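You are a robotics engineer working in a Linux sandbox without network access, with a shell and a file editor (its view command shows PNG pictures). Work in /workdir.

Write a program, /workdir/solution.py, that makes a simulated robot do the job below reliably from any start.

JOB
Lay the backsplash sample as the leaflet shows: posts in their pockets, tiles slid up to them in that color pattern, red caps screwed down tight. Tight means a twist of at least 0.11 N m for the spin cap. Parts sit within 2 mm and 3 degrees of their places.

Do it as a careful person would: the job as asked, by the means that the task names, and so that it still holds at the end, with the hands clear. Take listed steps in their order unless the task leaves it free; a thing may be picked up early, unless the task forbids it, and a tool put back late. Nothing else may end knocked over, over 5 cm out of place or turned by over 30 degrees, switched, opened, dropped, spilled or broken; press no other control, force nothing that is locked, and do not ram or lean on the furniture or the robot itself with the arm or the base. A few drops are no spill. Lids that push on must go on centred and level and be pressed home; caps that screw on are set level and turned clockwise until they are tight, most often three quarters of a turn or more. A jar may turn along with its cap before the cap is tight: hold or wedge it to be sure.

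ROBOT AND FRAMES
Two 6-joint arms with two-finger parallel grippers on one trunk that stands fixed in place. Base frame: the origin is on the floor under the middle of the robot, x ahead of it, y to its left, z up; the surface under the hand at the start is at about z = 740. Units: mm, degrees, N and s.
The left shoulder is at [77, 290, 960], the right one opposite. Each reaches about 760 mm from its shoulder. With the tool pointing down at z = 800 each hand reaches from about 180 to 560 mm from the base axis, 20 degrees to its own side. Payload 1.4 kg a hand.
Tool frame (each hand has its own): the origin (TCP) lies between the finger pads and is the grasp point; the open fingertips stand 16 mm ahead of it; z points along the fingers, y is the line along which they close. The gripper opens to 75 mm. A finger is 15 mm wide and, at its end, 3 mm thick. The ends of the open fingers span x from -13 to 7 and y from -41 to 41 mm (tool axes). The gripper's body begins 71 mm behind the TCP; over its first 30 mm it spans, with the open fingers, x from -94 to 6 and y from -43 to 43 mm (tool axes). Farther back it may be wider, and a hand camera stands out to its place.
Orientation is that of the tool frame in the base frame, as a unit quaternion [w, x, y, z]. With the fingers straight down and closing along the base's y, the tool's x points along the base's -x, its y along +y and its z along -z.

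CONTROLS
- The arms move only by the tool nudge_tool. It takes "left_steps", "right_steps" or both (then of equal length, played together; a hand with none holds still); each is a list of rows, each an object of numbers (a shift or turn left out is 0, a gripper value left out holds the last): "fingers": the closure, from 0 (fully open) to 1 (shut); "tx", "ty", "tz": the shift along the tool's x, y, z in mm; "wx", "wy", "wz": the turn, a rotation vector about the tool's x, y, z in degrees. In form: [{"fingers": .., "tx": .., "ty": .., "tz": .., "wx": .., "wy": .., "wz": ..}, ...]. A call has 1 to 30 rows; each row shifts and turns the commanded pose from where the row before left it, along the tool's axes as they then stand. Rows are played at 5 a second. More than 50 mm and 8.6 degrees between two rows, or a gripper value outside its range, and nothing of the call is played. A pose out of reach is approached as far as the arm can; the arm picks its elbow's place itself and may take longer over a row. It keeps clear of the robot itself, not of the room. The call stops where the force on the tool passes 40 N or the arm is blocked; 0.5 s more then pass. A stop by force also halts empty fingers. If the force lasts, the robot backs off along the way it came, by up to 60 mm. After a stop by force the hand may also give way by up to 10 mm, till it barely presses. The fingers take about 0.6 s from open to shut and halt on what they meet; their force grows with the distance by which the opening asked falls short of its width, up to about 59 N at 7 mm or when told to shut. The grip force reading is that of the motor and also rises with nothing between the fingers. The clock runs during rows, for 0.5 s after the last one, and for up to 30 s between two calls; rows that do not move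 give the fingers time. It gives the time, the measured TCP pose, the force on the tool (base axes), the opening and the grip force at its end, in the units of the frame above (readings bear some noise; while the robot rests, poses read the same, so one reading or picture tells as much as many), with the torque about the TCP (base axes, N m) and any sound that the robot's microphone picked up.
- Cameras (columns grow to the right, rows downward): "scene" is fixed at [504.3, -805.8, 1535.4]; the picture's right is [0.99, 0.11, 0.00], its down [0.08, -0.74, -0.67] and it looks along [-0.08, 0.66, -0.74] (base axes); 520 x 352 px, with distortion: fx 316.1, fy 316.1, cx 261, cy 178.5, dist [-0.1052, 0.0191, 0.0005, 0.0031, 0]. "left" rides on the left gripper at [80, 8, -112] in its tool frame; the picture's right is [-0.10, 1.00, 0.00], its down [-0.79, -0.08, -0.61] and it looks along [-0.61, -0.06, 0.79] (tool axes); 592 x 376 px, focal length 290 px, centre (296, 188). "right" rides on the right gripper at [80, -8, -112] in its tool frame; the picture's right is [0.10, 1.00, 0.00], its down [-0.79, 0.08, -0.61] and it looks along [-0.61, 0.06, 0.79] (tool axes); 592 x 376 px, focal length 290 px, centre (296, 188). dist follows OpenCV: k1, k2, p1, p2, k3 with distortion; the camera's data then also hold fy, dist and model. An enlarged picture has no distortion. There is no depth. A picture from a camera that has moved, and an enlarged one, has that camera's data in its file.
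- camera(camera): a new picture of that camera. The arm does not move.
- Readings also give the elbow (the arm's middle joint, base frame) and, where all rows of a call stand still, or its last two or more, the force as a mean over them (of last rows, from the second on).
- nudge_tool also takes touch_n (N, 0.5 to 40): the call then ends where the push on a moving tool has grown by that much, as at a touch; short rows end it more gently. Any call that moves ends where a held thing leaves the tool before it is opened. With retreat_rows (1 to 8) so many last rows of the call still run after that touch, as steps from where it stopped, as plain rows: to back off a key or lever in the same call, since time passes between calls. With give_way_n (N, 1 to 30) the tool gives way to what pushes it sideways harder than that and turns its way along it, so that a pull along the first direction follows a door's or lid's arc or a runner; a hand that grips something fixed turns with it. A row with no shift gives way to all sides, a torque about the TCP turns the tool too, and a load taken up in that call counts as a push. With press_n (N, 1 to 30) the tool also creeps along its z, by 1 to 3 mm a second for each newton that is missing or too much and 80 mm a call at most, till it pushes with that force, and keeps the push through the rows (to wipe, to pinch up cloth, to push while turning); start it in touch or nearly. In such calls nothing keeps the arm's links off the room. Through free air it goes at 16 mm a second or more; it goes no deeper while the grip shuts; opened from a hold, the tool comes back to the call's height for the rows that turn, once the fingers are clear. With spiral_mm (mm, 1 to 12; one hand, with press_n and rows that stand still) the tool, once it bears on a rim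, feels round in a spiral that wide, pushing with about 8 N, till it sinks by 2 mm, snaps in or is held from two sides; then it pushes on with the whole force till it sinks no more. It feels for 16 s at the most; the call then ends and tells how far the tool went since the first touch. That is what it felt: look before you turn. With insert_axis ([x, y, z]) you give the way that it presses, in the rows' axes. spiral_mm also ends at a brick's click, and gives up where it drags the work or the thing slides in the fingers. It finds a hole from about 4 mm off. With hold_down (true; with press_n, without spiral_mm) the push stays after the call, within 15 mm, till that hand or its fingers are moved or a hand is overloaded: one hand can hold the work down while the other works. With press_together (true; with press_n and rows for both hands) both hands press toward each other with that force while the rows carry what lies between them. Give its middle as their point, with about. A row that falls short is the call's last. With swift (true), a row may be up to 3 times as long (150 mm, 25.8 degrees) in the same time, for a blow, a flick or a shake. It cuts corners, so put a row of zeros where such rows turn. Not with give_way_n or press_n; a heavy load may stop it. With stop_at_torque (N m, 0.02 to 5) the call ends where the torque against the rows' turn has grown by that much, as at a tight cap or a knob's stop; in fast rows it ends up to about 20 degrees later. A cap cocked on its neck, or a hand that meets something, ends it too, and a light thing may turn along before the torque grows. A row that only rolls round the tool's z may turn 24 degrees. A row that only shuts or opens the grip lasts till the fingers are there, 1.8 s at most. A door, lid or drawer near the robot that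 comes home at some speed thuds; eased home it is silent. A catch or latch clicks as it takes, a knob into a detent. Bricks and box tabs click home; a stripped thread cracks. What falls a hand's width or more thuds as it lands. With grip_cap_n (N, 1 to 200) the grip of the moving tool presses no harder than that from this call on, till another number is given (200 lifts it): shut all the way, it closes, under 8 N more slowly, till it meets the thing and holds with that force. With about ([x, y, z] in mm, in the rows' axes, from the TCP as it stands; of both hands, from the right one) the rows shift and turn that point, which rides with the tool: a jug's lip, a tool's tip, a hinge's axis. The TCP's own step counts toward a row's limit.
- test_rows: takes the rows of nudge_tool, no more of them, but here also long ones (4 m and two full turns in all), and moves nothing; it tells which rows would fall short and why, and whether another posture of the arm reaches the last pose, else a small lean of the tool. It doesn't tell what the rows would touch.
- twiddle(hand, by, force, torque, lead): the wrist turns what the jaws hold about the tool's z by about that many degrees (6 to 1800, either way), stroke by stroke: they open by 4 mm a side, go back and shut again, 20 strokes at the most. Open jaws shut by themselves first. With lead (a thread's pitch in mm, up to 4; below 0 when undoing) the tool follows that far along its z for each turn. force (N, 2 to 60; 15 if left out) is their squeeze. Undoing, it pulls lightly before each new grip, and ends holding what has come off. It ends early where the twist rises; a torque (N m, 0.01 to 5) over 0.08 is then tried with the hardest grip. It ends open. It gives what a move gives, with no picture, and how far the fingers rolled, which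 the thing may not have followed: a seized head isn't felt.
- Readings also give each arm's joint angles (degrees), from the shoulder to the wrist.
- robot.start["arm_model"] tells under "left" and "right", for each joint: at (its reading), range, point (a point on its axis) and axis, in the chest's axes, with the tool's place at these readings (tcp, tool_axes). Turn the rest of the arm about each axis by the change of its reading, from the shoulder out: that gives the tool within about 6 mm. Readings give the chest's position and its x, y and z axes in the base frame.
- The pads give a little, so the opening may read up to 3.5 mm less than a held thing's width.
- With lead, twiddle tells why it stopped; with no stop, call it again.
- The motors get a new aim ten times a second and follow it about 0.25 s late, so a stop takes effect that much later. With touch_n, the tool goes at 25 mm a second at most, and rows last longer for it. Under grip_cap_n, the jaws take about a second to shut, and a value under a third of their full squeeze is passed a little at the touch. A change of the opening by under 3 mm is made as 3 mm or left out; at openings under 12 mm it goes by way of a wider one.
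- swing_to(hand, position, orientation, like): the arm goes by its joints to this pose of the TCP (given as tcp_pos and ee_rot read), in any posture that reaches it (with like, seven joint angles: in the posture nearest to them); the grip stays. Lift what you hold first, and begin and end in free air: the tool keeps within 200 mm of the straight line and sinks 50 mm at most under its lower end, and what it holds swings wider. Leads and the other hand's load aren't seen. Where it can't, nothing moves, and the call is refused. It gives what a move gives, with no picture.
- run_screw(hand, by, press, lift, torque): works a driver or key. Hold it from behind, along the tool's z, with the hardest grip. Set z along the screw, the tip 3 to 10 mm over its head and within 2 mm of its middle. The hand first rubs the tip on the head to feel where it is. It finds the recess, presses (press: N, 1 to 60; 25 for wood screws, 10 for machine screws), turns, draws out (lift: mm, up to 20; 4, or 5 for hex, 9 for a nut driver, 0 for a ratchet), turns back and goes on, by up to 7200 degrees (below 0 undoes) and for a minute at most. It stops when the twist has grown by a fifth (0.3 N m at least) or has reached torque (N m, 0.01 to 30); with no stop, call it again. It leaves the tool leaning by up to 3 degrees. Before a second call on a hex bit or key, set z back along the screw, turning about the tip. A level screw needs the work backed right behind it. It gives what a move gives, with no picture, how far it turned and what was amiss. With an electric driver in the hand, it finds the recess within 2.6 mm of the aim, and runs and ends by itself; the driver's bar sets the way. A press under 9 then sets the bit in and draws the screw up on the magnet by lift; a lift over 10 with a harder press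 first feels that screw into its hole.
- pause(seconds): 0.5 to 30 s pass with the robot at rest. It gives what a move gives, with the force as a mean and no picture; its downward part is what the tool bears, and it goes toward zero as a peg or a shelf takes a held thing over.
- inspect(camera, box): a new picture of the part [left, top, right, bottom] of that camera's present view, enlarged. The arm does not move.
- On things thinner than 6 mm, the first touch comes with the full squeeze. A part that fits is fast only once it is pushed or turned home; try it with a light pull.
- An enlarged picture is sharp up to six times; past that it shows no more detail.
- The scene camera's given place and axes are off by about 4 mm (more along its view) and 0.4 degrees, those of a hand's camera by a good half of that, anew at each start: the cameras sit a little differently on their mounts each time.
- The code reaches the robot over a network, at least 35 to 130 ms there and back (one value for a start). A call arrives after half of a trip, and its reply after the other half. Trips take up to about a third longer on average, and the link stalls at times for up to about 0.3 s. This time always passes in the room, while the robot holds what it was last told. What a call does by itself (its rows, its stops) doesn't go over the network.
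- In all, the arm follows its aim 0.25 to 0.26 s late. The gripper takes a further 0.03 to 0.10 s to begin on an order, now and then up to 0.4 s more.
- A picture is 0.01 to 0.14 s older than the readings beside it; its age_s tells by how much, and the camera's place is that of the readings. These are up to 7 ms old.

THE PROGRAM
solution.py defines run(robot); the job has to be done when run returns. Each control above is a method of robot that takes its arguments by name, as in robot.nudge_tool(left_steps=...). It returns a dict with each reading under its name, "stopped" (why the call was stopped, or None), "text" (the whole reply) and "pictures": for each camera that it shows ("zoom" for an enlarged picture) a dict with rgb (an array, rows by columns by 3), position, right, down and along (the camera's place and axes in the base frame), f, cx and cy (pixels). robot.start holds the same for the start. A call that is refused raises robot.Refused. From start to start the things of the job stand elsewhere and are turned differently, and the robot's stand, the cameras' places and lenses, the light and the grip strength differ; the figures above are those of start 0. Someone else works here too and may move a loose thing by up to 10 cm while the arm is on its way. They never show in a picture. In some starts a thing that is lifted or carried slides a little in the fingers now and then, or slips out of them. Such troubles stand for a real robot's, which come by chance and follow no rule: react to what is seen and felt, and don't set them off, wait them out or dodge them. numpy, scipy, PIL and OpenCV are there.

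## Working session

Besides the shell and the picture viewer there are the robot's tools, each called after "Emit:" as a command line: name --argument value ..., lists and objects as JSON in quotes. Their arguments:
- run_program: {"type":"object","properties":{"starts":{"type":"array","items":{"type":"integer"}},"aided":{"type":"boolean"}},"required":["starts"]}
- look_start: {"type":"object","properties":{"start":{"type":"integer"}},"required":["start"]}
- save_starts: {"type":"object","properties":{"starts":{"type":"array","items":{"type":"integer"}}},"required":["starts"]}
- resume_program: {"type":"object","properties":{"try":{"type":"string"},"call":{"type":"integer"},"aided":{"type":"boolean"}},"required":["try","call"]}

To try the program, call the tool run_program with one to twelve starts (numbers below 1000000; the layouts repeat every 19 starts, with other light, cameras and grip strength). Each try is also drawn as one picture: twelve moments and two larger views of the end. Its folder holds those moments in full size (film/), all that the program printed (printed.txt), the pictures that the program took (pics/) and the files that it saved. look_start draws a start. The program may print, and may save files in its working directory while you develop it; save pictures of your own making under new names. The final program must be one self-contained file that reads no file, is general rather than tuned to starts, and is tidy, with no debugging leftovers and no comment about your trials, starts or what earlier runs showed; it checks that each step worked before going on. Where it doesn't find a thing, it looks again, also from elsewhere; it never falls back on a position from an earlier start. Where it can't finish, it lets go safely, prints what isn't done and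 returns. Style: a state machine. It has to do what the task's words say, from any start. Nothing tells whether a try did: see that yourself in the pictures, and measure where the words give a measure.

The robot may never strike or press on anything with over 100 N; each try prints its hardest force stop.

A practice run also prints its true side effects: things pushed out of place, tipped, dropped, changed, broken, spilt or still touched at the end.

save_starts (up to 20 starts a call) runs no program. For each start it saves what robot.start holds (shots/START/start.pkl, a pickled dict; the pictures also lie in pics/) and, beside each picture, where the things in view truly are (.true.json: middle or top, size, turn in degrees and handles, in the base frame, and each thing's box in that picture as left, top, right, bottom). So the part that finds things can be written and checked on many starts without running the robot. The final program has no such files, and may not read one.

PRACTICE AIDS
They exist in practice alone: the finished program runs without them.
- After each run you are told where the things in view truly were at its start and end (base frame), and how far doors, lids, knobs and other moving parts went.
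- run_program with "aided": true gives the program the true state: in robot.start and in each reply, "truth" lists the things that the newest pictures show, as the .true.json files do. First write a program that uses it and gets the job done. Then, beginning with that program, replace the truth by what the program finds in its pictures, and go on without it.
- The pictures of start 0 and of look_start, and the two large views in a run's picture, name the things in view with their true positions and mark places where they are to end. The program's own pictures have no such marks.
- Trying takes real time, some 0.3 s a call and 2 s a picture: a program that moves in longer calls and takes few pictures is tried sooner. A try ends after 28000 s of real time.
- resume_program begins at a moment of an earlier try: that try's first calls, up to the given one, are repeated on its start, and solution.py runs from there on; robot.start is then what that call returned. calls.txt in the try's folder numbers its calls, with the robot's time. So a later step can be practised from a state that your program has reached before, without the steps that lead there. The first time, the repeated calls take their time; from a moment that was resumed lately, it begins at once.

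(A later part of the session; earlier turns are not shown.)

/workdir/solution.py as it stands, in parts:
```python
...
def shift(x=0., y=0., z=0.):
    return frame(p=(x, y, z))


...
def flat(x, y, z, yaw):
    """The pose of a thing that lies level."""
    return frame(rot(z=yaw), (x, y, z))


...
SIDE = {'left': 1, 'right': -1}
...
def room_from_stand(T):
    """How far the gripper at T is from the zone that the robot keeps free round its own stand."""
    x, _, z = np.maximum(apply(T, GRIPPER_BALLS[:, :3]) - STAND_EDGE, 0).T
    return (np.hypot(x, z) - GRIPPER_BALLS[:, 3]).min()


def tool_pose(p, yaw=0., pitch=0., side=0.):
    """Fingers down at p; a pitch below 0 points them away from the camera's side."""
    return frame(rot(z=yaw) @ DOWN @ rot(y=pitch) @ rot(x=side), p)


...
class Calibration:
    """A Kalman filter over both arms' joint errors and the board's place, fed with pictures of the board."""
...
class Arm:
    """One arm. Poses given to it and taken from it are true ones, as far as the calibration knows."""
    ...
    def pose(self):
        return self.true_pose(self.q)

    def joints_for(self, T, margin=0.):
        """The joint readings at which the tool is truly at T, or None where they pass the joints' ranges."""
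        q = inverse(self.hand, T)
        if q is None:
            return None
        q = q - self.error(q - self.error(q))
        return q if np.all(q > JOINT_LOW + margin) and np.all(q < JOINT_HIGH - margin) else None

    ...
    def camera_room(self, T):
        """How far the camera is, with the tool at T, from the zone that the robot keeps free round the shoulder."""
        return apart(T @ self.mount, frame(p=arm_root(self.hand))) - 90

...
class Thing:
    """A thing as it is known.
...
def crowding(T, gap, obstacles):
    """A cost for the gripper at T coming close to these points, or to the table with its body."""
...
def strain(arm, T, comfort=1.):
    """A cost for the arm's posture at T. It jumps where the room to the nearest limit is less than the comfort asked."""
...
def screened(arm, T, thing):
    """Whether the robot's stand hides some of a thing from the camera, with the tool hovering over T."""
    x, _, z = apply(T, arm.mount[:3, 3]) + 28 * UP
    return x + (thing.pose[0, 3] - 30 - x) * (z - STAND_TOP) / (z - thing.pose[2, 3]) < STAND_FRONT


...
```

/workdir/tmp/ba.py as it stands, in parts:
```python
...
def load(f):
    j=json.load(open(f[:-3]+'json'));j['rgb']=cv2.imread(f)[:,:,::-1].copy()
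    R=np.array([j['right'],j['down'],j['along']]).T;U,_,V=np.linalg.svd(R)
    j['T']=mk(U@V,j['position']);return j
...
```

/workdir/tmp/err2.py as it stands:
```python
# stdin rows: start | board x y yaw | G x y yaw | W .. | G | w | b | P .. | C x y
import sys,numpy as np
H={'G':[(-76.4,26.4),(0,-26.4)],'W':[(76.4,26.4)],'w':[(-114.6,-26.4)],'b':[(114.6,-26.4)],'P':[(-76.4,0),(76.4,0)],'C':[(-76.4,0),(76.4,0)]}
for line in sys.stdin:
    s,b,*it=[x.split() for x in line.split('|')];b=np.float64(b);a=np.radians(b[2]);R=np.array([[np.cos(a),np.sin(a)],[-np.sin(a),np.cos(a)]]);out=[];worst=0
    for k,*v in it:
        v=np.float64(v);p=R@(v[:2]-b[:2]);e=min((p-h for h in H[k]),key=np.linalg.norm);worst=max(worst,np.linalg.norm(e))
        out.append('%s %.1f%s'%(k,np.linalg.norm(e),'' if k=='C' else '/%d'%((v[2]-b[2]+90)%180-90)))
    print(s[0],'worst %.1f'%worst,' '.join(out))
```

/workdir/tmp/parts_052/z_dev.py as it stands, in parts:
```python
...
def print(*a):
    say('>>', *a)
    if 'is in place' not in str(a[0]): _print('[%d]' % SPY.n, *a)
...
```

View /workdir/tmp/m231.png

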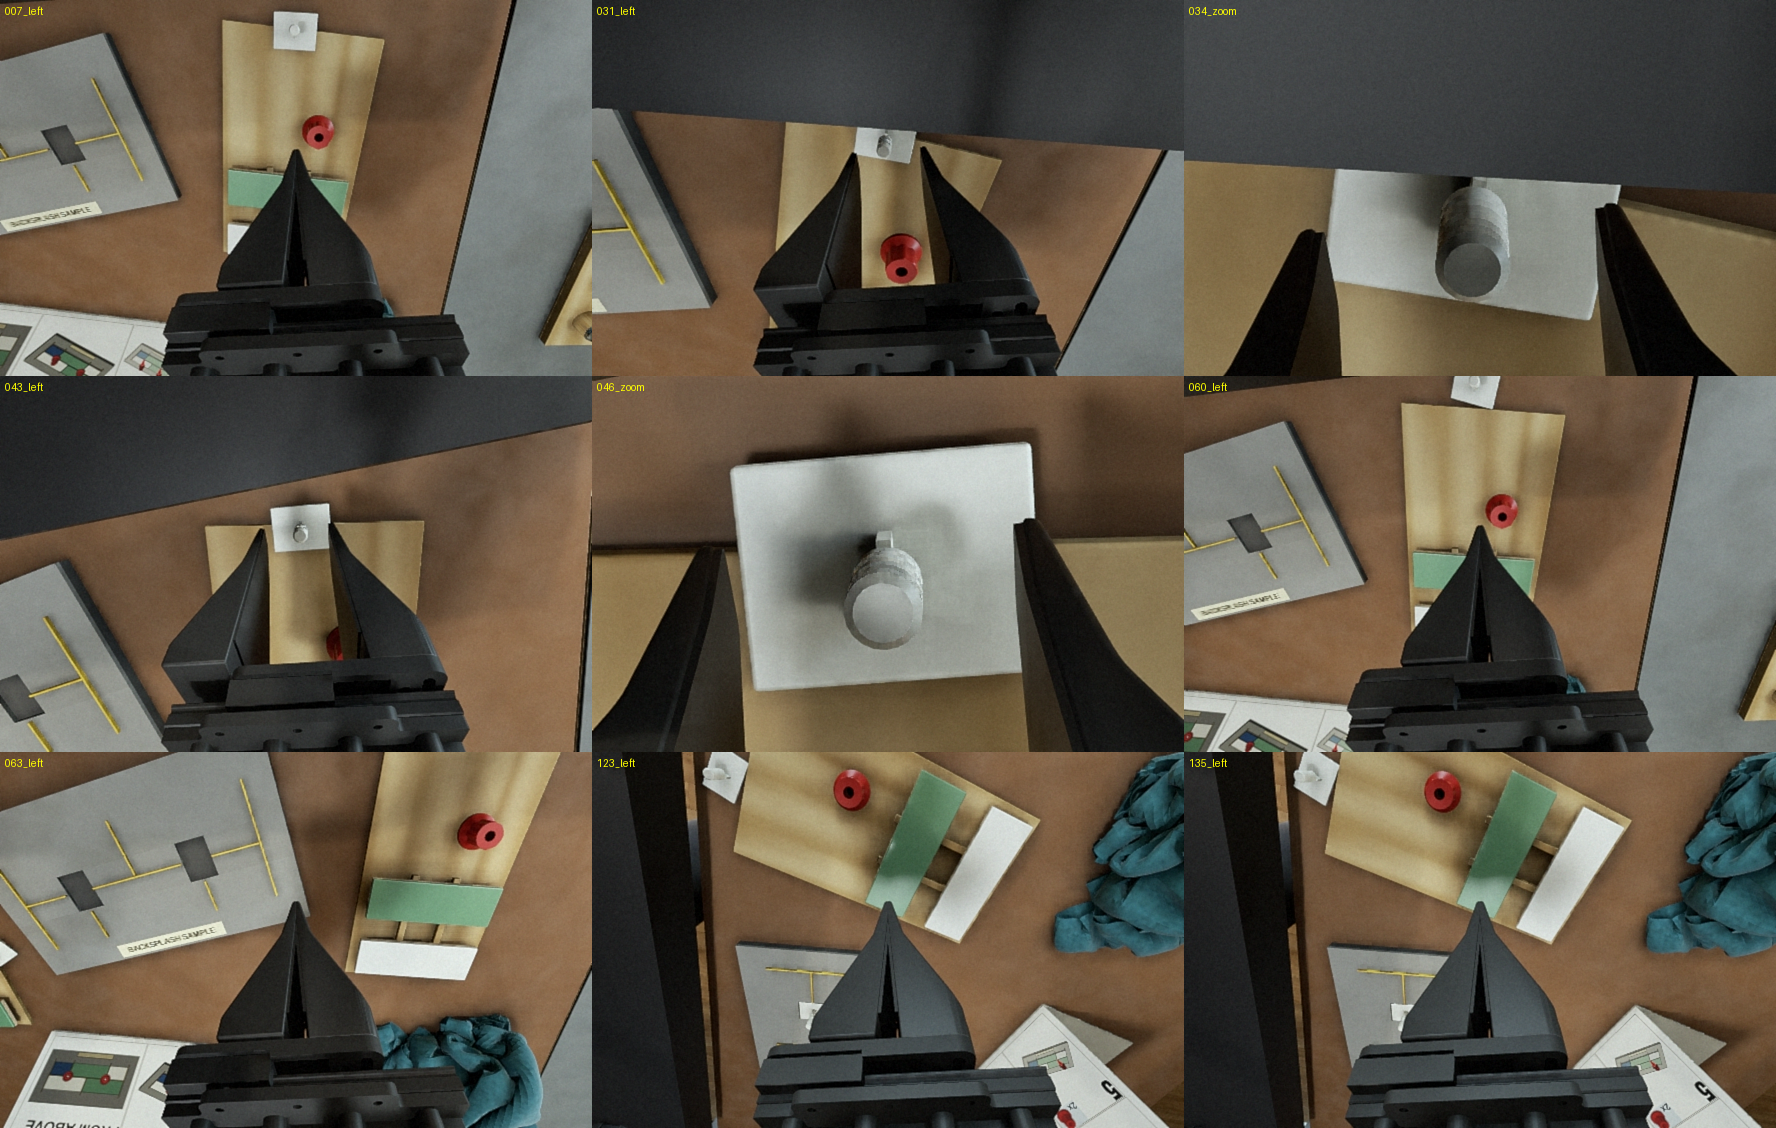

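```bash
cd /workdir; cat > tmp/near.py <<'EOF'
import sys,pickle; sys.path.insert(0,'/workdir')
from solution import *
import solution as S
np.set_printoptions(precision=1,suppress=True,linewidth=200)
start=pickle.load(open('/workdir/shots/3/start.pkl','rb'))
class R: pass
r=R(); r.start=start
cal=Calibration(); arms=[Arm(r,h,cal) for h in SIDE]
arm=arms[0]
for x in (200,185,173,165):
  th=Thing('post',flat(x,215,740,-19))
  print('x',x)
  for pitch in (0,-10,-18,-25,-33,-40,-48,-55,12,22,32,40):
    res=[]
    for yaw in range(0,360,15):
        T=th.pose@tool_pose((0,0,31),yaw,pitch)@shift(3,0,0)
        c=strain(arm,T)
        if c<np.inf:
            res.append((yaw-19,round(c,1),round(room_from_stand(T)),crowding(T,32,np.zeros((0,3))),int(screened(arm,T,th))))
    if res: print('  ',pitch,res)
EOF
python3 tmp/near.py
```

```text
x 200
   0 [(11, np.float64(20.2), 10, 0.0, 1)]
   12 [(-19, np.float64(22.8), 10, 0.0, 1), (-4, np.float64(19.5), 17, 0.0, 1), (11, np.float64(14.6), 13, 0.0, 1)]
   22 [(-19, np.float64(20.4), 11, 0.0, 0), (-4, np.float64(10.0), 18, 0.0, 0), (11, np.float64(10.1), 15, 0.0, 0)]
   32 [(-19, np.float64(17.7), 12, 0.0, 0), (-4, np.float64(0.0), 19, 0.0, 0), (11, np.float64(0.0), 16, 0.0, 0)]
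   40 [(-19, np.float64(15.2), 13, inf, 0), (-4, np.float64(0.0), 20, inf, 0), (11, np.float64(0.0), 17, inf, 0), (26, np.float64(24.9), 9, inf, 0)]
x 185
x 173
x 165
```

```bash
cd /workdir; cat > tmp/near.py <<'EOF'
import sys,pickle; sys.path.insert(0,'/workdir')
from solution import *
np.set_printoptions(precision=1,suppress=True,linewidth=200)
start=pickle.load(open('/workdir/shots/3/start.pkl','rb'))
class R: pass
r=R(); r.start=start
cal=Calibration(); arms=[Arm(r,h,cal) for h in SIDE]
for arm in arms:
 for x in (185,173):
  th=Thing('post',flat(x,215,740,0))
  print(arm.hand,'x',x)
  for pitch in (0,-10,-18,-25,-33,-40,-48,-55,12,22,32,40):
    res=[]
    for yaw in range(0,360,15):
        T=th.pose@tool_pose((0,0,31),yaw,pitch)@shift(3,0,0)
        q=arm.joints_for(T,2.)
        if q is not None and room_from_stand(T)>-6:
            res.append((yaw,float(round(strain(arm,T),1)),round(room_from_stand(T)),round(arm.camera_room(T)),float(crowding(T,32,np.zeros((0,3))))))
    if res: print('  ',pitch,res)
EOF
python3 tmp/near.py; python3 - <<'EOF'
import json,glob
for s in range(19):
    seen={}
    for f in glob.glob('/workdir/shots/%d/pics/*.true.json'%s):
        d=json.load(open(f)); d=d if isinstance(d,list) else d.get('things',d)
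        for t in d:
            if 'post' in t['name'] or 'spin cap' in t['name']:
                m=[v for k,v in t.items() if k.startswith('middle')][0]
                seen[(t['name'][:4],round(m[0],-1),round(m[1],-1))]=m
    print(s,[(k[0],v[:2]) for k,v in seen.items() if v[0]<300])
EOF
```

```text
left x 185
   0 [(0, inf, 0, -2, 0.0)]
   12 [(0, inf, 4, 13, 0.0), (15, inf, -3, 24, 0.0), (345, inf, -3, 5, 0.0)]
   22 [(0, inf, 5, 29, 0.0), (15, inf, -2, 35, 0.0), (345, inf, -2, 26, 0.0)]
   32 [(0, inf, 6, 48, 0.0), (15, inf, -1, 48, 0.0), (345, inf, -1, 49, 0.0)]
   40 [(0, inf, 7, 65, inf), (15, inf, 0, 62, inf), (345, inf, 0, 67, inf)]
left x 173
   32 [(0, inf, -6, 38, 0.0)]
   40 [(0, inf, -5, 54, inf)]
right x 185
right x 173Traceback (most recent call last):
  File "<stdin>", line 8, in <module>
IndexError: list index out of range
```

Emit:
run_program --starts '[237,238,239,240,241,242,243,244,245,246,247,248]'

```text
start 237: the program ran to its end; ended at 1214 s after 828 calls; force stops 0; side effects: none; picture: runs/053_start237/film.png
truly, at the start (base frame, mm): tile backer board middle [540.0, -12.0, 749.0], turned -84.0 degrees; green long tile middle [632.0, -314.0, 758.0], turned -69.0 degrees; white long tile middle [616.0, 318.0, 758.0], turned -85.0 degrees; green long tile middle [536.0, 311.0, 758.0], turned -85.0 degrees; white half tile middle [557.0, -343.0, 758.0], turned -69.0 degrees; blue half tile middle [482.0, -371.0, 758.0], turned -69.0 degrees; leveling post middle [415.0, 397.0, 762.0], turned -172.0 degrees; leveling post middle [523.0, -253.0, 762.0], turned -120.0 degrees; spin cap middle [338.0, 301.0, 758.0], turned 74.0 degrees; spin cap middle [568.0, -420.0, 760.0], turned -146.0 degrees;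 right tile board middle [525.0, -355.0, 747.0], turned -69.0 degrees; left tile board middle [501.0, 308.0, 747.0], turned -85.0 degrees
truly, at the end (base frame, mm): tile backer board middle [540.0, -12.0, 749.0], turned -84.0 degrees; green long tile middle [513.0, -14.0, 758.0], turned 96.0 degrees; white long tile middle [574.0, -85.0, 758.0], turned 96.0 degrees; green long tile middle [558.0, 68.0, 758.0], turned -84.0 degrees; white half tile middle [501.0, 100.0, 758.0], turned 96.0 degrees; blue half tile middle [525.0, -128.0, 758.0], turned 96.0 degrees; leveling post middle [533.0, 64.0, 768.0], turned -84.0 degrees; leveling post middle [548.0, -87.0, 768.0], turned -86.0 degrees; spin cap middle [533.0, 64.0, 776.0], turned 64.0 degrees; spin cap middle [548.0, -87.0, 776.0], turned -128.0 degrees; left tile board middle [502.0, 308.0, 747.0], turned -85.0 degrees; right tile board middle [524.0, -355.0, 747.0], turned -69.0 degrees
The left post is in place.
The right post is in place.
Setback in PUT: the left arm was stopped: stopped in row 10 (left hand): the held thing left the tool; the commanded pose is now the measured one.
The green long tile has left the hand.
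The rear left green long tile is in place.
The rear right white long tile is in place.
The front right blue half tile is in place.
The front left white half tile is in place.
The front middle green long tile is in place.
The left cap is in place.
The front right blue half tile stands 1.5 mm off.
The front right blue half tile stands 1.4 mm off.
The front right blue half tile stands 1.7 mm off.
The right cap is in place.
The sample is laid and both caps are tight.

start 238: the program ran to its end; ended at 691 s after 467 calls; force stops 0; side effects: none; picture: runs/053_start238/film.png
truly, at the start (base frame, mm): tile backer board middle [545.0, -120.0, 749.0], turned 91.0 degrees; green long tile middle [600.0, -473.0, 758.0], turned -98.0 degrees; white long tile middle [653.0, 188.0, 758.0], turned -92.0 degrees; green long tile middle [574.0, 191.0, 758.0], turned -92.0 degrees; white half tile middle [520.0, -463.0, 758.0], turned -98.0 degrees; blue half tile middle [441.0, -452.0, 758.0], turned -98.0 degrees; leveling post middle [442.0, 276.0, 764.0], turned 15.0 degrees; leveling post middle [353.0, -421.0, 764.0], turned 127.0 degrees; spin cap middle [506.0, 271.0, 760.0], turned 156.0 degrees; spin cap middle [457.0, -537.0, 760.0], turned -176.0 degrees; right tile board middle [486.0, -458.0, 747.0], turned -98.0 degrees; left tile board middle [539.0, 193.0, 747.0], turned -92.0 degrees
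truly, at the end (base frame, mm): tile backer board middle [545.0, -120.0, 749.0], turned 91.0 degrees; green long tile middle [572.0, -119.0, 758.0], turned 91.0 degrees; white long tile middle [518.0, -45.0, 758.0], turned -89.0 degrees; green long tile middle [521.0, -198.0, 758.0], turned 91.0 degrees; white half tile middle [595.0, -232.0, 760.0], turned -89.0 degrees; blue half tile middle [569.0, -5.0, 758.0], turned 91.0 degrees; leveling post middle [544.0, -44.0, 768.0], turned -89.0 degrees; leveling post middle [547.0, -197.0, 768.0], turned -89.0 degrees; spin cap middle [506.0, 271.0, 760.0], turned 156.0 degrees; spin cap middle [457.0, -537.0, 760.0], turned -176.0 degrees; right tile board middle [486.0, -458.0, 747.0], turned -98.0 degrees; left tile board middle [539.0, 193.0, 747.0], turned -92.0 degrees
The left post is in place.
Setback in PUT: the post is not in the hand as it was taken.
Setback in PUT: the post is not in the hand as it was taken.
Setback in PUT: the post is not in the hand as it was taken.
Setback in PUT: the post is not in the hand as it was taken.
Setback in PUT: the post is not in the hand as it was taken.
The right post does not sit as it should.
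The right post is in place.
The rear left green long tile is in place.
The rear right white long tile is in place.
The front right blue half tile is in place.
The front left white half tile does not sit as it should.
The front middle green long tile is in place.
Setback in PLAN: there is no way to bring a white half tile to its place.
Setback in PLAN: there is no way to bring a white half tile to its place.
Setback in PLAN: there is no way to bring a white half tile to its place.
Setback in PLAN: there is no way to bring a white half tile to its place.
Not done: front left white half tile, left cap, right cap.

start 239: the program ran to its end; ended at 816 s after 543 calls; force stops 0; side effects: none; picture: runs/053_start239/film.png
truly, at the start (base frame, mm): tile backer board middle [405.0, -248.0, 749.0], turned -90.0 degrees; green long tile middle [510.0, -555.0, 758.0], turned -89.0 degrees; white long tile middle [459.0, 166.0, 758.0], turned -96.0 degrees; green long tile middle [380.0, 174.0, 758.0], turned -96.0 degrees; white half tile middle [430.0, -556.0, 758.0], turned -89.0 degrees; blue half tile middle [350.0, -557.0, 758.0], turned -89.0 degrees; leveling post middle [290.0, 91.0, 762.0], turned -95.0 degrees; leveling post middle [364.0, -638.0, 764.0], turned 21.0 degrees; spin cap middle [311.0, 202.0, 760.0], turned -79.0 degrees; spin cap middle [237.0, -476.0, 759.0], turned -33.0 degrees; left tile board middle [345.0, 178.0, 747.0], turned -96.0 degrees; right tile board middle [395.0, -557.0, 747.0], turned -89.0 degrees
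truly, at the end (base frame, mm): tile backer board middle [404.0, -248.0, 749.0], turned -90.0 degrees; green long tile middle [378.0, -248.0, 758.0], turned 90.0 degrees; white long tile middle [431.0, -325.0, 758.0], turned -90.0 degrees; green long tile middle [431.0, -172.0, 758.0], turned -90.0 degrees; white half tile middle [378.0, -134.0, 758.0], turned 89.0 degrees; blue half tile middle [378.0, -363.0, 758.0], turned -90.0 degrees; leveling post middle [404.0, -172.0, 768.0], turned 89.0 degrees; spin cap middle [405.0, -324.0, 776.0], turned 151.0 degrees; spin cap middle [404.0, -172.0, 776.0], turned -63.0 degrees; right tile board middle [395.0, -556.0, 747.0], turned -89.0 degrees; cold handle middle [444.0, 600.0, 787.0], turned -90.0 degrees; left tile board middle [345.0, 178.0, 747.0], turned -96.0 degrees; bearing ring middle [540.0, 600.0, 760.0], turned -90.0 degrees; diverter board middle [550.0, 635.0, 748.0], turned -90.0 degrees; cold cartridge middle [570.0, 683.0, 775.0], turned -90.0 degrees; spout cap middle [625.0, 600.0, 771.0], turned -90.0 degrees
The left post is in place.
The right post is in place.
The rear left green long tile is in place.
The rear right white long tile is in place.
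The front right blue half tile is in place.
The front left white half tile is in place.
The front middle green long tile is in place.
The left cap is in place.
The right cap is in place.
The sample is laid and both caps are tight.

start 240: the program ran to its end; ended at 833 s after 552 calls; force stops 0; side effects: none; picture: runs/053_start240/film.png
truly, at the start (base frame, mm): tile backer board middle [363.0, -48.0, 749.0], turned -99.0 degrees; green long tile middle [474.0, -441.0, 758.0], turned -76.0 degrees; white long tile middle [459.0, 294.0, 758.0], turned -85.0 degrees; green long tile middle [379.0, 287.0, 758.0], turned -85.0 degrees; white half tile middle [396.0, -460.0, 758.0], turned -76.0 degrees; blue half tile middle [318.0, -480.0, 758.0], turned -76.0 degrees; leveling post middle [270.0, 337.0, 764.0], turned -16.0 degrees; leveling post middle [327.0, -377.0, 762.0], turned 157.0 degrees; spin cap middle [239.0, -483.0, 760.0], turned 157.0 degrees; right tile board middle [362.0, -469.0, 747.0], turned -76.0 degrees; left tile board middle [344.0, 284.0, 747.0], turned -85.0 degrees; teal crew t-shirt middle [672.0, 363.0, 784.0], its own corners (two of the hem, then the upper outer ends) [[578.0, 355.0, 743.0], [682.0, 382.0, 742.0], [591.0, 234.0, 752.0], [603.0, 423.0, 741.0]], the middle of its top edge [782.0, 331.0, 744.0], 12% lying open
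truly, at the end (base frame, mm): tile backer board middle [363.0, -48.0, 749.0], turned -99.0 degrees; green long tile middle [337.0, -44.0, 758.0], turned 81.0 degrees; white long tile middle [376.0, -128.0, 758.0], turned -100.0 degrees; green long tile middle [402.0, 23.0, 758.0], turned -99.0 degrees; white half tile middle [355.0, 70.0, 758.0], turned 80.0 degrees; blue half tile middle [318.0, -156.0, 758.0], turned 81.0 degrees; leveling post middle [376.0, 28.0, 768.0], turned -100.0 degrees; leveling post middle [351.0, -123.0, 768.0], turned -101.0 degrees; spin cap middle [376.0, 28.0, 776.0], turned 111.0 degrees; spin cap middle [351.0, -123.0, 776.0], turned 44.0 degrees; right tile board middle [362.0, -469.0, 747.0], turned -76.0 degrees; left tile board middle [344.0, 284.0, 747.0], turned -85.0 degrees; cold handle middle [444.0, 750.0, 787.0], turned -90.0 degrees; teal crew t-shirt middle [672.0, 363.0, 784.0], its own corners (two of the hem, then the upper outer ends) [[578.0, 355.0, 743.0], [682.0, 382.0, 742.0], [591.0, 234.0, 752.0], [603.0, 423.0, 741.0]], the middle of its top edge [782.0, 331.0, 744.0], 12% lying open
The left post is in place.
The right post is in place.
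The rear left green long tile is in place.
The rear right white long tile is in place.
The front right blue half tile is in place.
The front left white half tile is in place.
The front middle green long tile is in place.
The left cap is in place.
The right cap is in place.
The sample is laid and both caps are tight.

start 241: the program ran to its end; ended at 881 s after 583 calls; force stops 0; side effects: none; picture: runs/053_start241/film.png
truly, at the start (base frame, mm): tile backer board middle [462.0, -225.0, 749.0], turned -94.0 degrees; green long tile middle [545.0, -527.0, 758.0], turned -87.0 degrees; white long tile middle [564.0, 113.0, 758.0], turned -84.0 degrees; green long tile middle [484.0, 106.0, 758.0], turned -84.0 degrees; white half tile middle [465.0, -531.0, 758.0], turned -87.0 degrees; blue half tile middle [385.0, -536.0, 758.0], turned -87.0 degrees; leveling post middle [325.0, 169.0, 764.0], turned 119.0 degrees; leveling post middle [481.0, -631.0, 761.0], turned 85.0 degrees; spin cap middle [312.0, 67.0, 760.0], turned 95.0 degrees; spin cap middle [345.0, -617.0, 760.0], turned -29.0 degrees; left tile board middle [450.0, 102.0, 747.0], turned -84.0 degrees; right tile board middle [430.0, -534.0, 747.0], turned -87.0 degrees
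truly, at the end (base frame, mm): tile backer board middle [462.0, -225.0, 749.0], turned -94.0 degrees; green long tile middle [435.0, -223.0, 758.0], turned 86.0 degrees; white long tile middle [483.0, -304.0, 758.0], turned -95.0 degrees; green long tile middle [494.0, -151.0, 758.0], turned -95.0 degrees; white half tile middle [444.0, -109.0, 758.0], turned 85.0 degrees; blue half tile middle [427.0, -337.0, 758.0], turned -94.0 degrees; leveling post middle [468.0, -149.0, 768.0], turned 84.0 degrees; spin cap middle [468.0, -149.0, 776.0], turned -21.0 degrees; spin cap middle [456.0, -302.0, 776.0], turned 34.0 degrees; right tile board middle [430.0, -534.0, 747.0], turned -87.0 degrees; cold handle middle [544.0, 600.0, 787.0], turned -90.0 degrees; knurled bonnet nut middle [550.0, 683.0, 766.0], turned -90.0 degrees; bearing ring middle [640.0, 600.0, 760.0], turned -90.0 degrees; left tile board middle [450.0, 102.0, 747.0], turned -84.0 degrees
The left post is in place.
The right post is in place.
The rear left green long tile is in place.
The rear right white long tile is in place.
The front right blue half tile is in place.
The front left white half tile is in place.
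The front middle green long tile is in place.
The left cap is in place.
The right cap is in place.
The sample is laid and both caps are tight.

start 242: the program ran to its end; ended at 814 s after 527 calls; force stops 0; side effects: none; picture: runs/053_start242/film.png
truly, at the start (base frame, mm): tile backer board middle [374.0, -35.0, 749.0], turned 93.0 degrees; green long tile middle [507.0, -343.0, 758.0], turned -85.0 degrees; white long tile middle [517.0, 295.0, 758.0], turned -120.0 degrees; green long tile middle [447.0, 335.0, 758.0], turned -120.0 degrees; white half tile middle [427.0, -349.0, 758.0], turned -85.0 degrees; blue half tile middle [347.0, -355.0, 758.0], turned -85.0 degrees; leveling post middle [367.0, 338.0, 764.0], turned -16.0 degrees; leveling post middle [232.0, -427.0, 761.0], turned -168.0 degrees; spin cap middle [314.0, 380.0, 760.0], turned -173.0 degrees; spin cap middle [360.0, -436.0, 760.0], turned -36.0 degrees; right tile board middle [392.0, -352.0, 747.0], turned -85.0 degrees; left tile board middle [417.0, 352.0, 747.0], turned -120.0 degrees
truly, at the end (base frame, mm): tile backer board middle [375.0, -35.0, 749.0], turned 93.0 degrees; green long tile middle [401.0, -33.0, 758.0], turned 93.0 degrees; white long tile middle [344.0, 41.0, 758.0], turned 94.0 degrees; green long tile middle [352.0, -112.0, 758.0], turned 93.0 degrees; white half tile middle [407.0, -148.0, 758.0], turned 93.0 degrees; blue half tile middle [395.0, 81.0, 758.0], turned 94.0 degrees; leveling post middle [370.0, 42.0, 768.0], turned -89.0 degrees; leveling post middle [379.0, -111.0, 768.0], turned 92.0 degrees; spin cap middle [370.0, 42.0, 776.0], turned 143.0 degrees; spin cap middle [379.0, -111.0, 776.0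], turned -9.0 degrees; right tile board middle [392.0, -352.0, 747.0], turned -85.0 degrees; left tile board middle [417.0, 352.0, 747.0], turned -120.0 degrees
The left post is in place.
The right post is in place.
The rear left green long tile is in place.
The rear right white long tile is in place.
The front right blue half tile is in place.
The front left white half tile is in place.
The front middle green long tile is in place.
The right cap is in place.
The left cap is in place.
The sample is laid and both caps are tight.

start 243: the program ran to its end; ended at 854 s after 581 calls; force stops 0; side effects: none; picture: runs/053_start243/film.png
truly, at the start (base frame, mm): tile backer board middle [448.0, -131.0, 749.0], turned 8.0 degrees; green long tile middle [572.0, -535.0, 758.0], turned -90.0 degrees; white long tile middle [565.0, 195.0, 758.0], turned -73.0 degrees; green long tile middle [488.0, 172.0, 758.0], turned -73.0 degrees; white half tile middle [492.0, -535.0, 758.0], turned -90.0 degrees; blue half tile middle [412.0, -534.0, 758.0], turned -90.0 degrees; leveling post middle [362.0, 220.0, 764.0], turned 153.0 degrees; leveling post middle [353.0, -432.0, 761.0], turned -2.0 degrees; spin cap middle [443.0, 63.0, 759.0], turned -158.0 degrees; spin cap middle [344.0, -594.0, 760.0], turned -34.0 degrees; left tile board middle [455.0, 161.0, 747.0], turned -73.0 degrees; right tile board middle [457.0, -535.0, 747.0], turned -90.0 degrees
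truly, at the end (base frame, mm): tile backer board middle [448.0, -131.0, 749.0], turned 8.0 degrees; green long tile middle [452.0, -157.0, 758.0], turned 8.0 degrees; white long tile middle [521.0, -94.0, 758.0], turned 7.0 degrees; green long tile middle [370.0, -115.0, 758.0], turned 8.0 degrees; white half tile middle [339.0, -172.0, 758.0], turned 8.0 degrees; blue half tile middle [566.0, -142.0, 758.0], turned 9.0 degrees; leveling post middle [524.0, -120.0, 768.0], turned 7.0 degrees; spin cap middle [524.0, -120.0, 776.0], turned 137.0 degrees; spin cap middle [373.0, -141.0, 776.0], turned 90.0 degrees; right tile board middle [457.0, -535.0, 747.0], turned -90.0 degrees; cold handle middle [544.0, 650.0, 787.0], turned -90.0 degrees; left tile board middle [455.0, 161.0, 747.0], turned -73.0 degrees
The right post is in place.
The left post is in place.
The rear left green long tile is in place.
The rear right white long tile is in place.
The front right blue half tile is in place.
The front left white half tile is in place.
The front middle green long tile is in place.
The right cap is in place.
The left cap is in place.
The sample is laid and both caps are tight.

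start 244: the program ran to its end; ended at 915 s after 646 calls; force stops 0; side effects: none; picture: runs/053_start244/film.png
truly, at the start (base frame, mm): tile backer board middle [447.0, -44.0, 749.0], turned -13.0 degrees; green long tile middle [606.0, -472.0, 758.0], turned -81.0 degrees; white long tile middle [594.0, 258.0, 758.0], turned -99.0 degrees; green long tile middle [515.0, 271.0, 758.0], turned -99.0 degrees; white half tile middle [527.0, -485.0, 758.0], turned -81.0 degrees; blue half tile middle [448.0, -498.0, 758.0], turned -81.0 degrees; leveling post middle [302.0, 287.0, 758.0], turned -46.0 degrees; leveling post middle [349.0, -513.0, 764.0], turned 177.0 degrees; spin cap middle [382.0, 301.0, 760.0], turned 174.0 degrees; spin cap middle [290.0, -367.0, 755.0], turned 21.0 degrees; left tile board middle [480.0, 277.0, 747.0], turned -99.0 degrees; right tile board middle [492.0, -491.0, 747.0], turned -81.0 degrees
truly, at the end (base frame, mm): tile backer board middle [447.0, -44.0, 749.0], turned -13.0 degrees; green long tile middle [441.0, -70.0, 758.0], turned 167.0 degrees; white long tile middle [528.0, -35.0, 758.0], turned 168.0 degrees; green long tile middle [379.0, -1.0, 758.0], turned 167.0 degrees; white half tile middle [330.0, -44.0, 758.0], turned -13.0 degrees; blue half tile middle [553.0, -95.0, 758.0], turned -13.0 degrees; leveling post middle [373.0, -27.0, 768.0], turned -15.0 degrees; spin cap middle [373.0, -27.0, 776.0], turned -132.0 degrees; spin cap middle [522.0, -61.0, 776.0], turned -144.0 degrees; right tile board middle [492.0, -491.0, 747.0], turned -81.0 degrees; left tile board middle [480.0, 277.0, 747.0], turned -99.0 degrees; cold handle middle [544.0, 700.0, 787.0], turned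 -90.0 degrees
The left post is in place.
The right post is in place.
The rear left green long tile is in place.
The rear right white long tile is in place.
The front right blue half tile is in place.
The front left white half tile is in place.
The front middle green long tile is in place.
The front right blue half tile stands 1.6 mm off.
The right cap is in place.
The left cap is in place.
The sample is laid and both caps are tight.

start 245: the program ran to its end; ended at 1105 s after 713 calls; force stops 0; side effects: none; picture: runs/053_start245/film.png
truly, at the start (base frame, mm): tile backer board middle [531.0, -49.0, 749.0], turned -99.0 degrees; green long tile middle [617.0, -400.0, 758.0], turned -99.0 degrees; white long tile middle [610.0, 255.0, 758.0], turned -90.0 degrees; green long tile middle [530.0, 255.0, 758.0], turned -90.0 degrees; white half tile middle [538.0, -387.0, 758.0], turned -99.0 degrees; blue half tile middle [459.0, -374.0, 758.0], turned -99.0 degrees; leveling post middle [456.0, 249.0, 764.0], turned -62.0 degrees; leveling post middle [391.0, -466.0, 761.0], turned -122.0 degrees; spin cap middle [361.0, 353.0, 758.0], turned 77.0 degrees; spin cap middle [431.0, -295.0, 760.0], turned 67.0 degrees; left tile board middle [495.0, 255.0, 747.0], turned -90.0 degrees; right tile board middle [504.0, -381.0, 747.0], turned -99.0 degrees
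truly, at the end (base frame, mm): tile backer board middle [531.0, -49.0, 749.0], turned -99.0 degrees; green long tile middle [505.0, -44.0, 758.0], turned 82.0 degrees; white long tile middle [546.0, -128.0, 758.0], turned -99.0 degrees; green long tile middle [569.0, 23.0, 758.0], turned -99.0 degrees; white half tile middle [522.0, 69.0, 758.0], turned 81.0 degrees; blue half tile middle [488.0, -158.0, 758.0], turned 82.0 degrees; leveling post middle [519.0, -125.0, 768.0], turned 80.0 degrees; spin cap middle [543.0, 27.0, 776.0], turned 7.0 degrees; spin cap middle [519.0, -125.0, 776.0], turned -98.0 degrees; right tile board middle [504.0, -381.0, 747.0], turned -99.0 degrees; left tile board middle [495.0, 255.0, 747.0], turned -90.0 degrees
The right post is in place.
The left post is in place.
The rear left green long tile is in place.
The rear right white long tile is in place.
The front right blue half tile is in place.
The front left white half tile is in place.
The front middle green long tile is in place.
Setback in GRASP: the cap is not where it was seen.
No cap is where it was seen.
The left cap is in place.
The right cap is in place.
The sample is laid and both caps are tight.

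start 246: the program ran to its end; ended at 1121 s after 730 calls; force stops 0; side effects: none; picture: runs/053_start246/film.png
truly, at the start (base frame, mm): tile backer board middle [465.0, -118.0, 749.0], turned 85.0 degrees; green long tile middle [584.0, -487.0, 758.0], turned -95.0 degrees; white long tile middle [611.0, 225.0, 758.0], turned -91.0 degrees; green long tile middle [531.0, 226.0, 758.0], turned -91.0 degrees; white half tile middle [505.0, -480.0, 758.0], turned -95.0 degrees; blue half tile middle [425.0, -473.0, 758.0], turned -95.0 degrees; leveling post middle [332.0, 117.0, 758.0], turned 116.0 degrees; leveling post middle [379.0, -543.0, 764.0], turned 113.0 degrees; spin cap middle [439.0, 207.0, 760.0], turned 160.0 degrees; spin cap middle [439.0, -383.0, 760.0], turned -82.0 degrees; right tile board middle [470.0, -477.0, 747.0], turned -95.0 degrees; left tile board middle [496.0, 226.0, 747.0], turned -91.0 degrees
truly, at the end (base frame, mm): tile backer board middle [465.0, -118.0, 749.0], turned 85.0 degrees; green long tile middle [492.0, -120.0, 758.0], turned 85.0 degrees; white long tile middle [444.0, -39.0, 758.0], turned -94.0 degrees; green long tile middle [432.0, -191.0, 758.0], turned -95.0 degrees; white half tile middle [481.0, -234.0, 758.0], turned 85.0 degrees; blue half tile middle [500.0, -5.0, 758.0], turned 85.0 degrees; leveling post middle [458.0, -194.0, 768.0], turned -97.0 degrees; spin cap middle [471.0, -42.0, 776.0], turned 48.0 degrees; spin cap middle [458.0, -194.0, 776.0], turned -42.0 degrees; right tile board middle [470.0, -477.0, 747.0], turned -95.0 degrees; left tile board middle [496.0, 226.0, 747.0], turned -91.0 degrees; cold handle middle [594.0, 700.0, 787.0], turned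 -90.0 degrees
The left post is in place.
The right post is in place.
The rear left green long tile is in place.
Setback in PUT: the left arm was stopped: stopped in row 5 (left hand): the held thing left the tool; the commanded pose is now the measured one.
The white long tile has left the hand.
The rear right white long tile is in place.
The front right blue half tile is in place.
The front left white half tile is in place.
The front middle green long tile is in place.
The front right blue half tile stands 2.2 mm off.
The right cap is in place.
The left cap is in place.
The sample is laid and both caps are tight.

start 247: the program ran to its end; ended at 842 s after 562 calls; force stops 0; side effects: none; picture: runs/053_start247/film.png
truly, at the start (base frame, mm): tile backer board middle [382.0, -108.0, 749.0], turned -65.0 degrees; green long tile middle [537.0, -436.0, 758.0], turned -94.0 degrees; white long tile middle [542.0, 253.0, 758.0], turned -80.0 degrees; green long tile middle [463.0, 239.0, 758.0], turned -80.0 degrees; white half tile middle [457.0, -431.0, 758.0], turned -94.0 degrees; blue half tile middle [377.0, -426.0, 758.0], turned -94.0 degrees; leveling post middle [307.0, 166.0, 764.0], turned 167.0 degrees; leveling post middle [393.0, -529.0, 761.0], turned 178.0 degrees; spin cap middle [366.0, 299.0, 760.0], turned 40.0 degrees; spin cap middle [281.0, -377.0, 760.0], turned 156.0 degrees; left tile board middle [429.0, 233.0, 747.0], turned -80.0 degrees; right tile board middle [422.0, -429.0, 747.0], turned -94.0 degrees; teal crew t-shirt middle [722.0, 313.0, 784.0], its own corners (two of the hem, then the upper outer ends) [[628.0, 305.0, 743.0], [732.0, 332.0, 742.0], [641.0, 184.0, 752.0], [653.0, 372.0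, 741.0]], the middle of its top edge [832.0, 281.0, 744.0], 12% lying open
truly, at the end (base frame, mm): tile backer board middle [382.0, -107.0, 749.0], turned -65.0 degrees; green long tile middle [358.0, -119.0, 758.0], turned 115.0 degrees; white long tile middle [440.0, -165.0, 758.0], turned -65.0 degrees; green long tile middle [374.0, -27.0, 758.0], turned -65.0 degrees; white half tile middle [310.0, -14.0, 758.0], turned 115.0 degrees; blue half tile middle [407.0, -222.0, 758.0], turned -65.0 degrees; leveling post middle [350.0, -37.0, 768.0], turned 115.0 degrees; spin cap middle [350.0, -37.0, 776.0], turned -87.0 degrees; spin cap middle [414.0, -177.0, 776.0], turned 72.0 degrees; right tile board middle [422.0, -429.0, 747.0], turned -94.0 degrees; left tile board middle [429.0, 233.0, 747.0], turned -80.0 degrees; cold handle middle [494.0, 700.0, 787.0], turned -90.0 degrees; bearing ring middle [590.0, 700.0, 760.0], turned -90.0 degrees
The left post is in place.
The right post is in place.
The rear left green long tile is in place.
The rear right white long tile is in place.
Setback in PUT: the right arm was stopped: stopped in row 6 (right hand): the held thing left the tool; the commanded pose is now the measured one.
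The blue half tile has left the hand.
The front right blue half tile is in place.
The front left white half tile is in place.
The front middle green long tile is in place.
The right cap is in place.
The left cap is in place.
The sample is laid and both caps are tight.

start 248: the program ran to its end; ended at 892 s after 595 calls; force stops 0; side effects: none; picture: runs/053_start248/film.png
truly, at the start (base frame, mm): tile backer board middle [384.0, -97.0, 749.0], turned -98.0 degrees; green long tile middle [533.0, -512.0, 758.0], turned -79.0 degrees; white long tile middle [510.0, 205.0, 758.0], turned -90.0 degrees; green long tile middle [430.0, 205.0, 758.0], turned -90.0 degrees; white half tile middle [455.0, -528.0, 758.0], turned -79.0 degrees; blue half tile middle [376.0, -544.0, 758.0], turned -79.0 degrees; leveling post middle [307.0, 226.0, 764.0], turned -152.0 degrees; leveling post middle [354.0, -457.0, 763.0], turned -149.0 degrees; spin cap middle [238.0, 227.0, 759.0], turned -111.0 degrees; spin cap middle [416.0, -453.0, 760.0], turned -112.0 degrees; left tile board middle [395.0, 205.0, 747.0], turned -90.0 degrees
truly, at the end (base frame, mm): tile backer board middle [384.0, -97.0, 749.0], turned -98.0 degrees; green long tile middle [357.0, -93.0, 758.0], turned 82.0 degrees; white long tile middle [400.0, -176.0, 758.0], turned -98.0 degrees; green long tile middle [420.0, -25.0, 758.0], turned -98.0 degrees; white half tile middle [373.0, 20.0, 758.0], turned 82.0 degrees; blue half tile middle [342.0, -206.0, 758.0], turned 83.0 degrees; leveling post middle [394.0, -21.0, 768.0], turned 80.0 degrees; leveling post middle [373.0, -172.0, 768.0], turned -100.0 degrees; spin cap middle [394.0, -21.0, 776.0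], turned -123.0 degrees; spin cap middle [373.0, -172.0, 776.0], turned -72.0 degrees; right tile board middle [420.0, -535.0, 747.0], turned -79.0 degrees; left tile board middle [395.0, 205.0, 747.0], turned -90.0 degrees; cold handle middle [494.0, 700.0, 787.0], turned -90.0 degrees
The left post is in place.
The right post is in place.
The rear left green long tile is in place.
The rear right white long tile is in place.
Setback in PUT: the right arm was stopped: stopped in row 6 (right hand): the held thing left the tool; the commanded pose is now the measured one.
The blue half tile has left the hand.
The front right blue half tile is in place.
The front left white half tile is in place.
The front middle green long tile is in place.
The left cap is in place.
The right cap is in place.
The sample is laid and both caps are tight.
```

```bash
cd /workdir; python3 tmp/err2.py <<'EOF'
237|540 -12 -84|G 513 -14 96|W 574 -85 96|G 558 68 -84|w 501 100 96|b 525 -128 96|P 533 64 -84|P 548 -87 -86
238|545 -120 91|G 572 -119 91|W 518 -45 -89|G 521 -198 91|w 595 -232 -89|b 569 -5 91|P 544 -44 -89|P 547 -197 -89
239|404 -248 -90|G 378 -248 90|W 431 -325 -90|G 431 -172 -90|w 378 -134 89|b 378 -363 -90|P 404 -172 89|C 405 -324
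240|363 -48 -99|G 337 -44 81|W 376 -128 -100|G 402 23 -99|w 355 70 80|b 318 -156 81|P 376 28 -100|P 351 -123 -101
241|462 -225 -94|G 435 -223 86|W 483 -304 -95|G 494 -151 -95|w 444 -109 85|b 427 -337 -94|P 468 -149 84|C 456 -302
242|375 -35 93|G 401 -33 93|W 344 41 94|G 352 -112 93|w 407 -148 93|b 395 81 94|P 370 42 -89|P 379 -111 92
243|448 -131 8|G 452 -157 8|W 521 -94 7|G 370 -115 8|w 339 -172 8|b 566 -142 9|P 524 -120 7|C 373 -141
244|447 -44 -13|G 441 -70 167|W 528 -35 168|G 379 -1 167|w 330 -44 -13|b 553 -95 -13|P 373 -27 -15|C 522 -61
245|531 -49 -99|G 505 -44 82|W 546 -128 -99|G 569 23 -99|w 522 69 81|b 488 -158 82|P 519 -125 80|C 543 27
246|465 -118 85|G 492 -120 85|W 444 -39 -94|G 432 -191 -95|w 481 -234 85|b 500 -5 85|P 458 -194 -97|C 471 -42
247|382 -107 -65|G 358 -119 115|W 440 -165 -65|G 374 -27 -65|w 310 -14 115|b 407 -222 -65|P 350 -37 115|C 414 -177
248|384 -97 -98|G 357 -93 82|W 400 -176 -98|G 420 -25 -98|w 373 20 82|b 342 -206 83|P 394 -21 80|P 373 -172 -100
EOF
ls runs/053_start238/pics | grep png | tr '\n' ' '
```

```text
237 worst 1.3 G 1.1/0 W 0.3/0 G 1.3/0 w 1.1/0 b 1.0/0 P 1.0/0 P 1.0/-2
238 worst 21.7 G 0.8/0 W 1.2/0 G 1.6/0 w 21.7/0 b 0.4/0 P 0.5/0 P 0.9/0
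239 worst 1.1 G 0.4/0 W 0.8/0 G 0.7/0 w 0.7/-1 b 0.6/0 P 0.4/-1 C 1.1
240 worst 1.5 G 0.1/0 W 1.2/-1 G 1.0/0 w 0.7/-1 b 1.5/0 P 1.2/-1 P 0.5/-2
241 worst 1.0 G 0.7/0 W 0.9/-1 G 0.5/-1 w 0.4/-1 b 0.8/0 P 0.7/-2 C 1.0
242 worst 1.3 G 0.7/0 W 1.3/1 G 0.9/0 w 0.4/0 b 0.4/1 P 1.2/-2 P 0.3/-1
243 worst 1.4 G 0.4/0 W 1.0/-1 G 1.4/0 w 1.4/0 b 1.2/1 P 0.5/-1 C 0.9
244 worst 0.8 G 0.3/0 W 0.8/1 G 0.5/0 w 0.6/0 b 0.6/0 P 0.5/-2 C 0.6
245 worst 1.1 G 0.9/1 W 1.1/0 G 0.7/0 w 1.1/0 b 1.0/1 P 0.5/-1 C 0.5
246 worst 1.7 G 0.8/0 W 1.5/1 G 0.8/0 w 0.6/0 b 1.7/0 P 0.4/-2 C 0.7
247 worst 1.8 G 0.8/0 W 1.8/0 G 0.5/0 w 0.5/0 b 0.5/0 P 0.8/0 C 0.8
248 worst 0.9 G 0.9/0 W 0.6/0 G 0.8/0 w 0.8/0 b 0.8/1 P 0.7/-2 P 0.8/-2
000_left.png 000_right.png 000_scene.png 003_left.png 007_left.png 010_left.png 016_right.png 020_right.png 023_right.png 027_right.png 029_zoom.png 040_zoom.png 041_right.png 045_zoom.png 046_right.png 053_zoom.png 054_right.png 063_right.png 064_zoom.png 071_left.png 075_zoom.png 086_zoom.png 092_zoom.png 097_zoom.png 111_left.png 114_zoom.png 124_zoom.png 129_zoom.png 135_zoom.png 136_left.png 140_zoom.png 141_left.png 145_zoom.png 146_left.png 148_zoom.png 149_left.png 157_left.png 158_zoom.png 164_right.png 166_zoom.png 175_zoom.png 176_right.png 181_zoom.png 182_right.png 185_zoom.png 186_right.png 194_right.png 195_zoom.png 198_right.png 204_left.png 206_zoom.png 215_zoom.png 216_left.png 222_zoom.png 223_left.png 233_right.png 235_zoom.png 243_zoom.png 244_right.png 248_zoom.png 249_right.png 257_right.png 258_zoom.png 261_right.png 272_right.png 273_zoom.png 278_left.png 282_zoom.png 291_left.png 293_zoom.png 300_zoom.png 301_left.png 308_zoom.png 309_left.png 312_zoom.png 313_left.png 321_left.png 322_zoom.png 325_left.png 336_left.png 337_zoom.png 342_right.png 344_zoom.png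 353_zoom.png 354_right.png 358_zoom.png 359_right.png 367_right.png 368_zoom.png 371_right.png 382_right.png 383_zoom.png 386_right.png 388_zoom.png 395_zoom.png 396_right.png 402_zoom.png 403_right.png 410_right.png 411_zoom.png 414_right.png 418_right.png 421_right.png 424_zoom.png 434_right.png 436_zoom.png 443_zoom.png 444_right.png 449_zoom.png 450_right.png 458_right.png 459_zoom.png 462_right.png 472_right.png 473_zoom.png 480_right.png 484_right.png 491_right.png 494_right.png 500_right.png 504_right.png 510_right.png 513_right.png 
```

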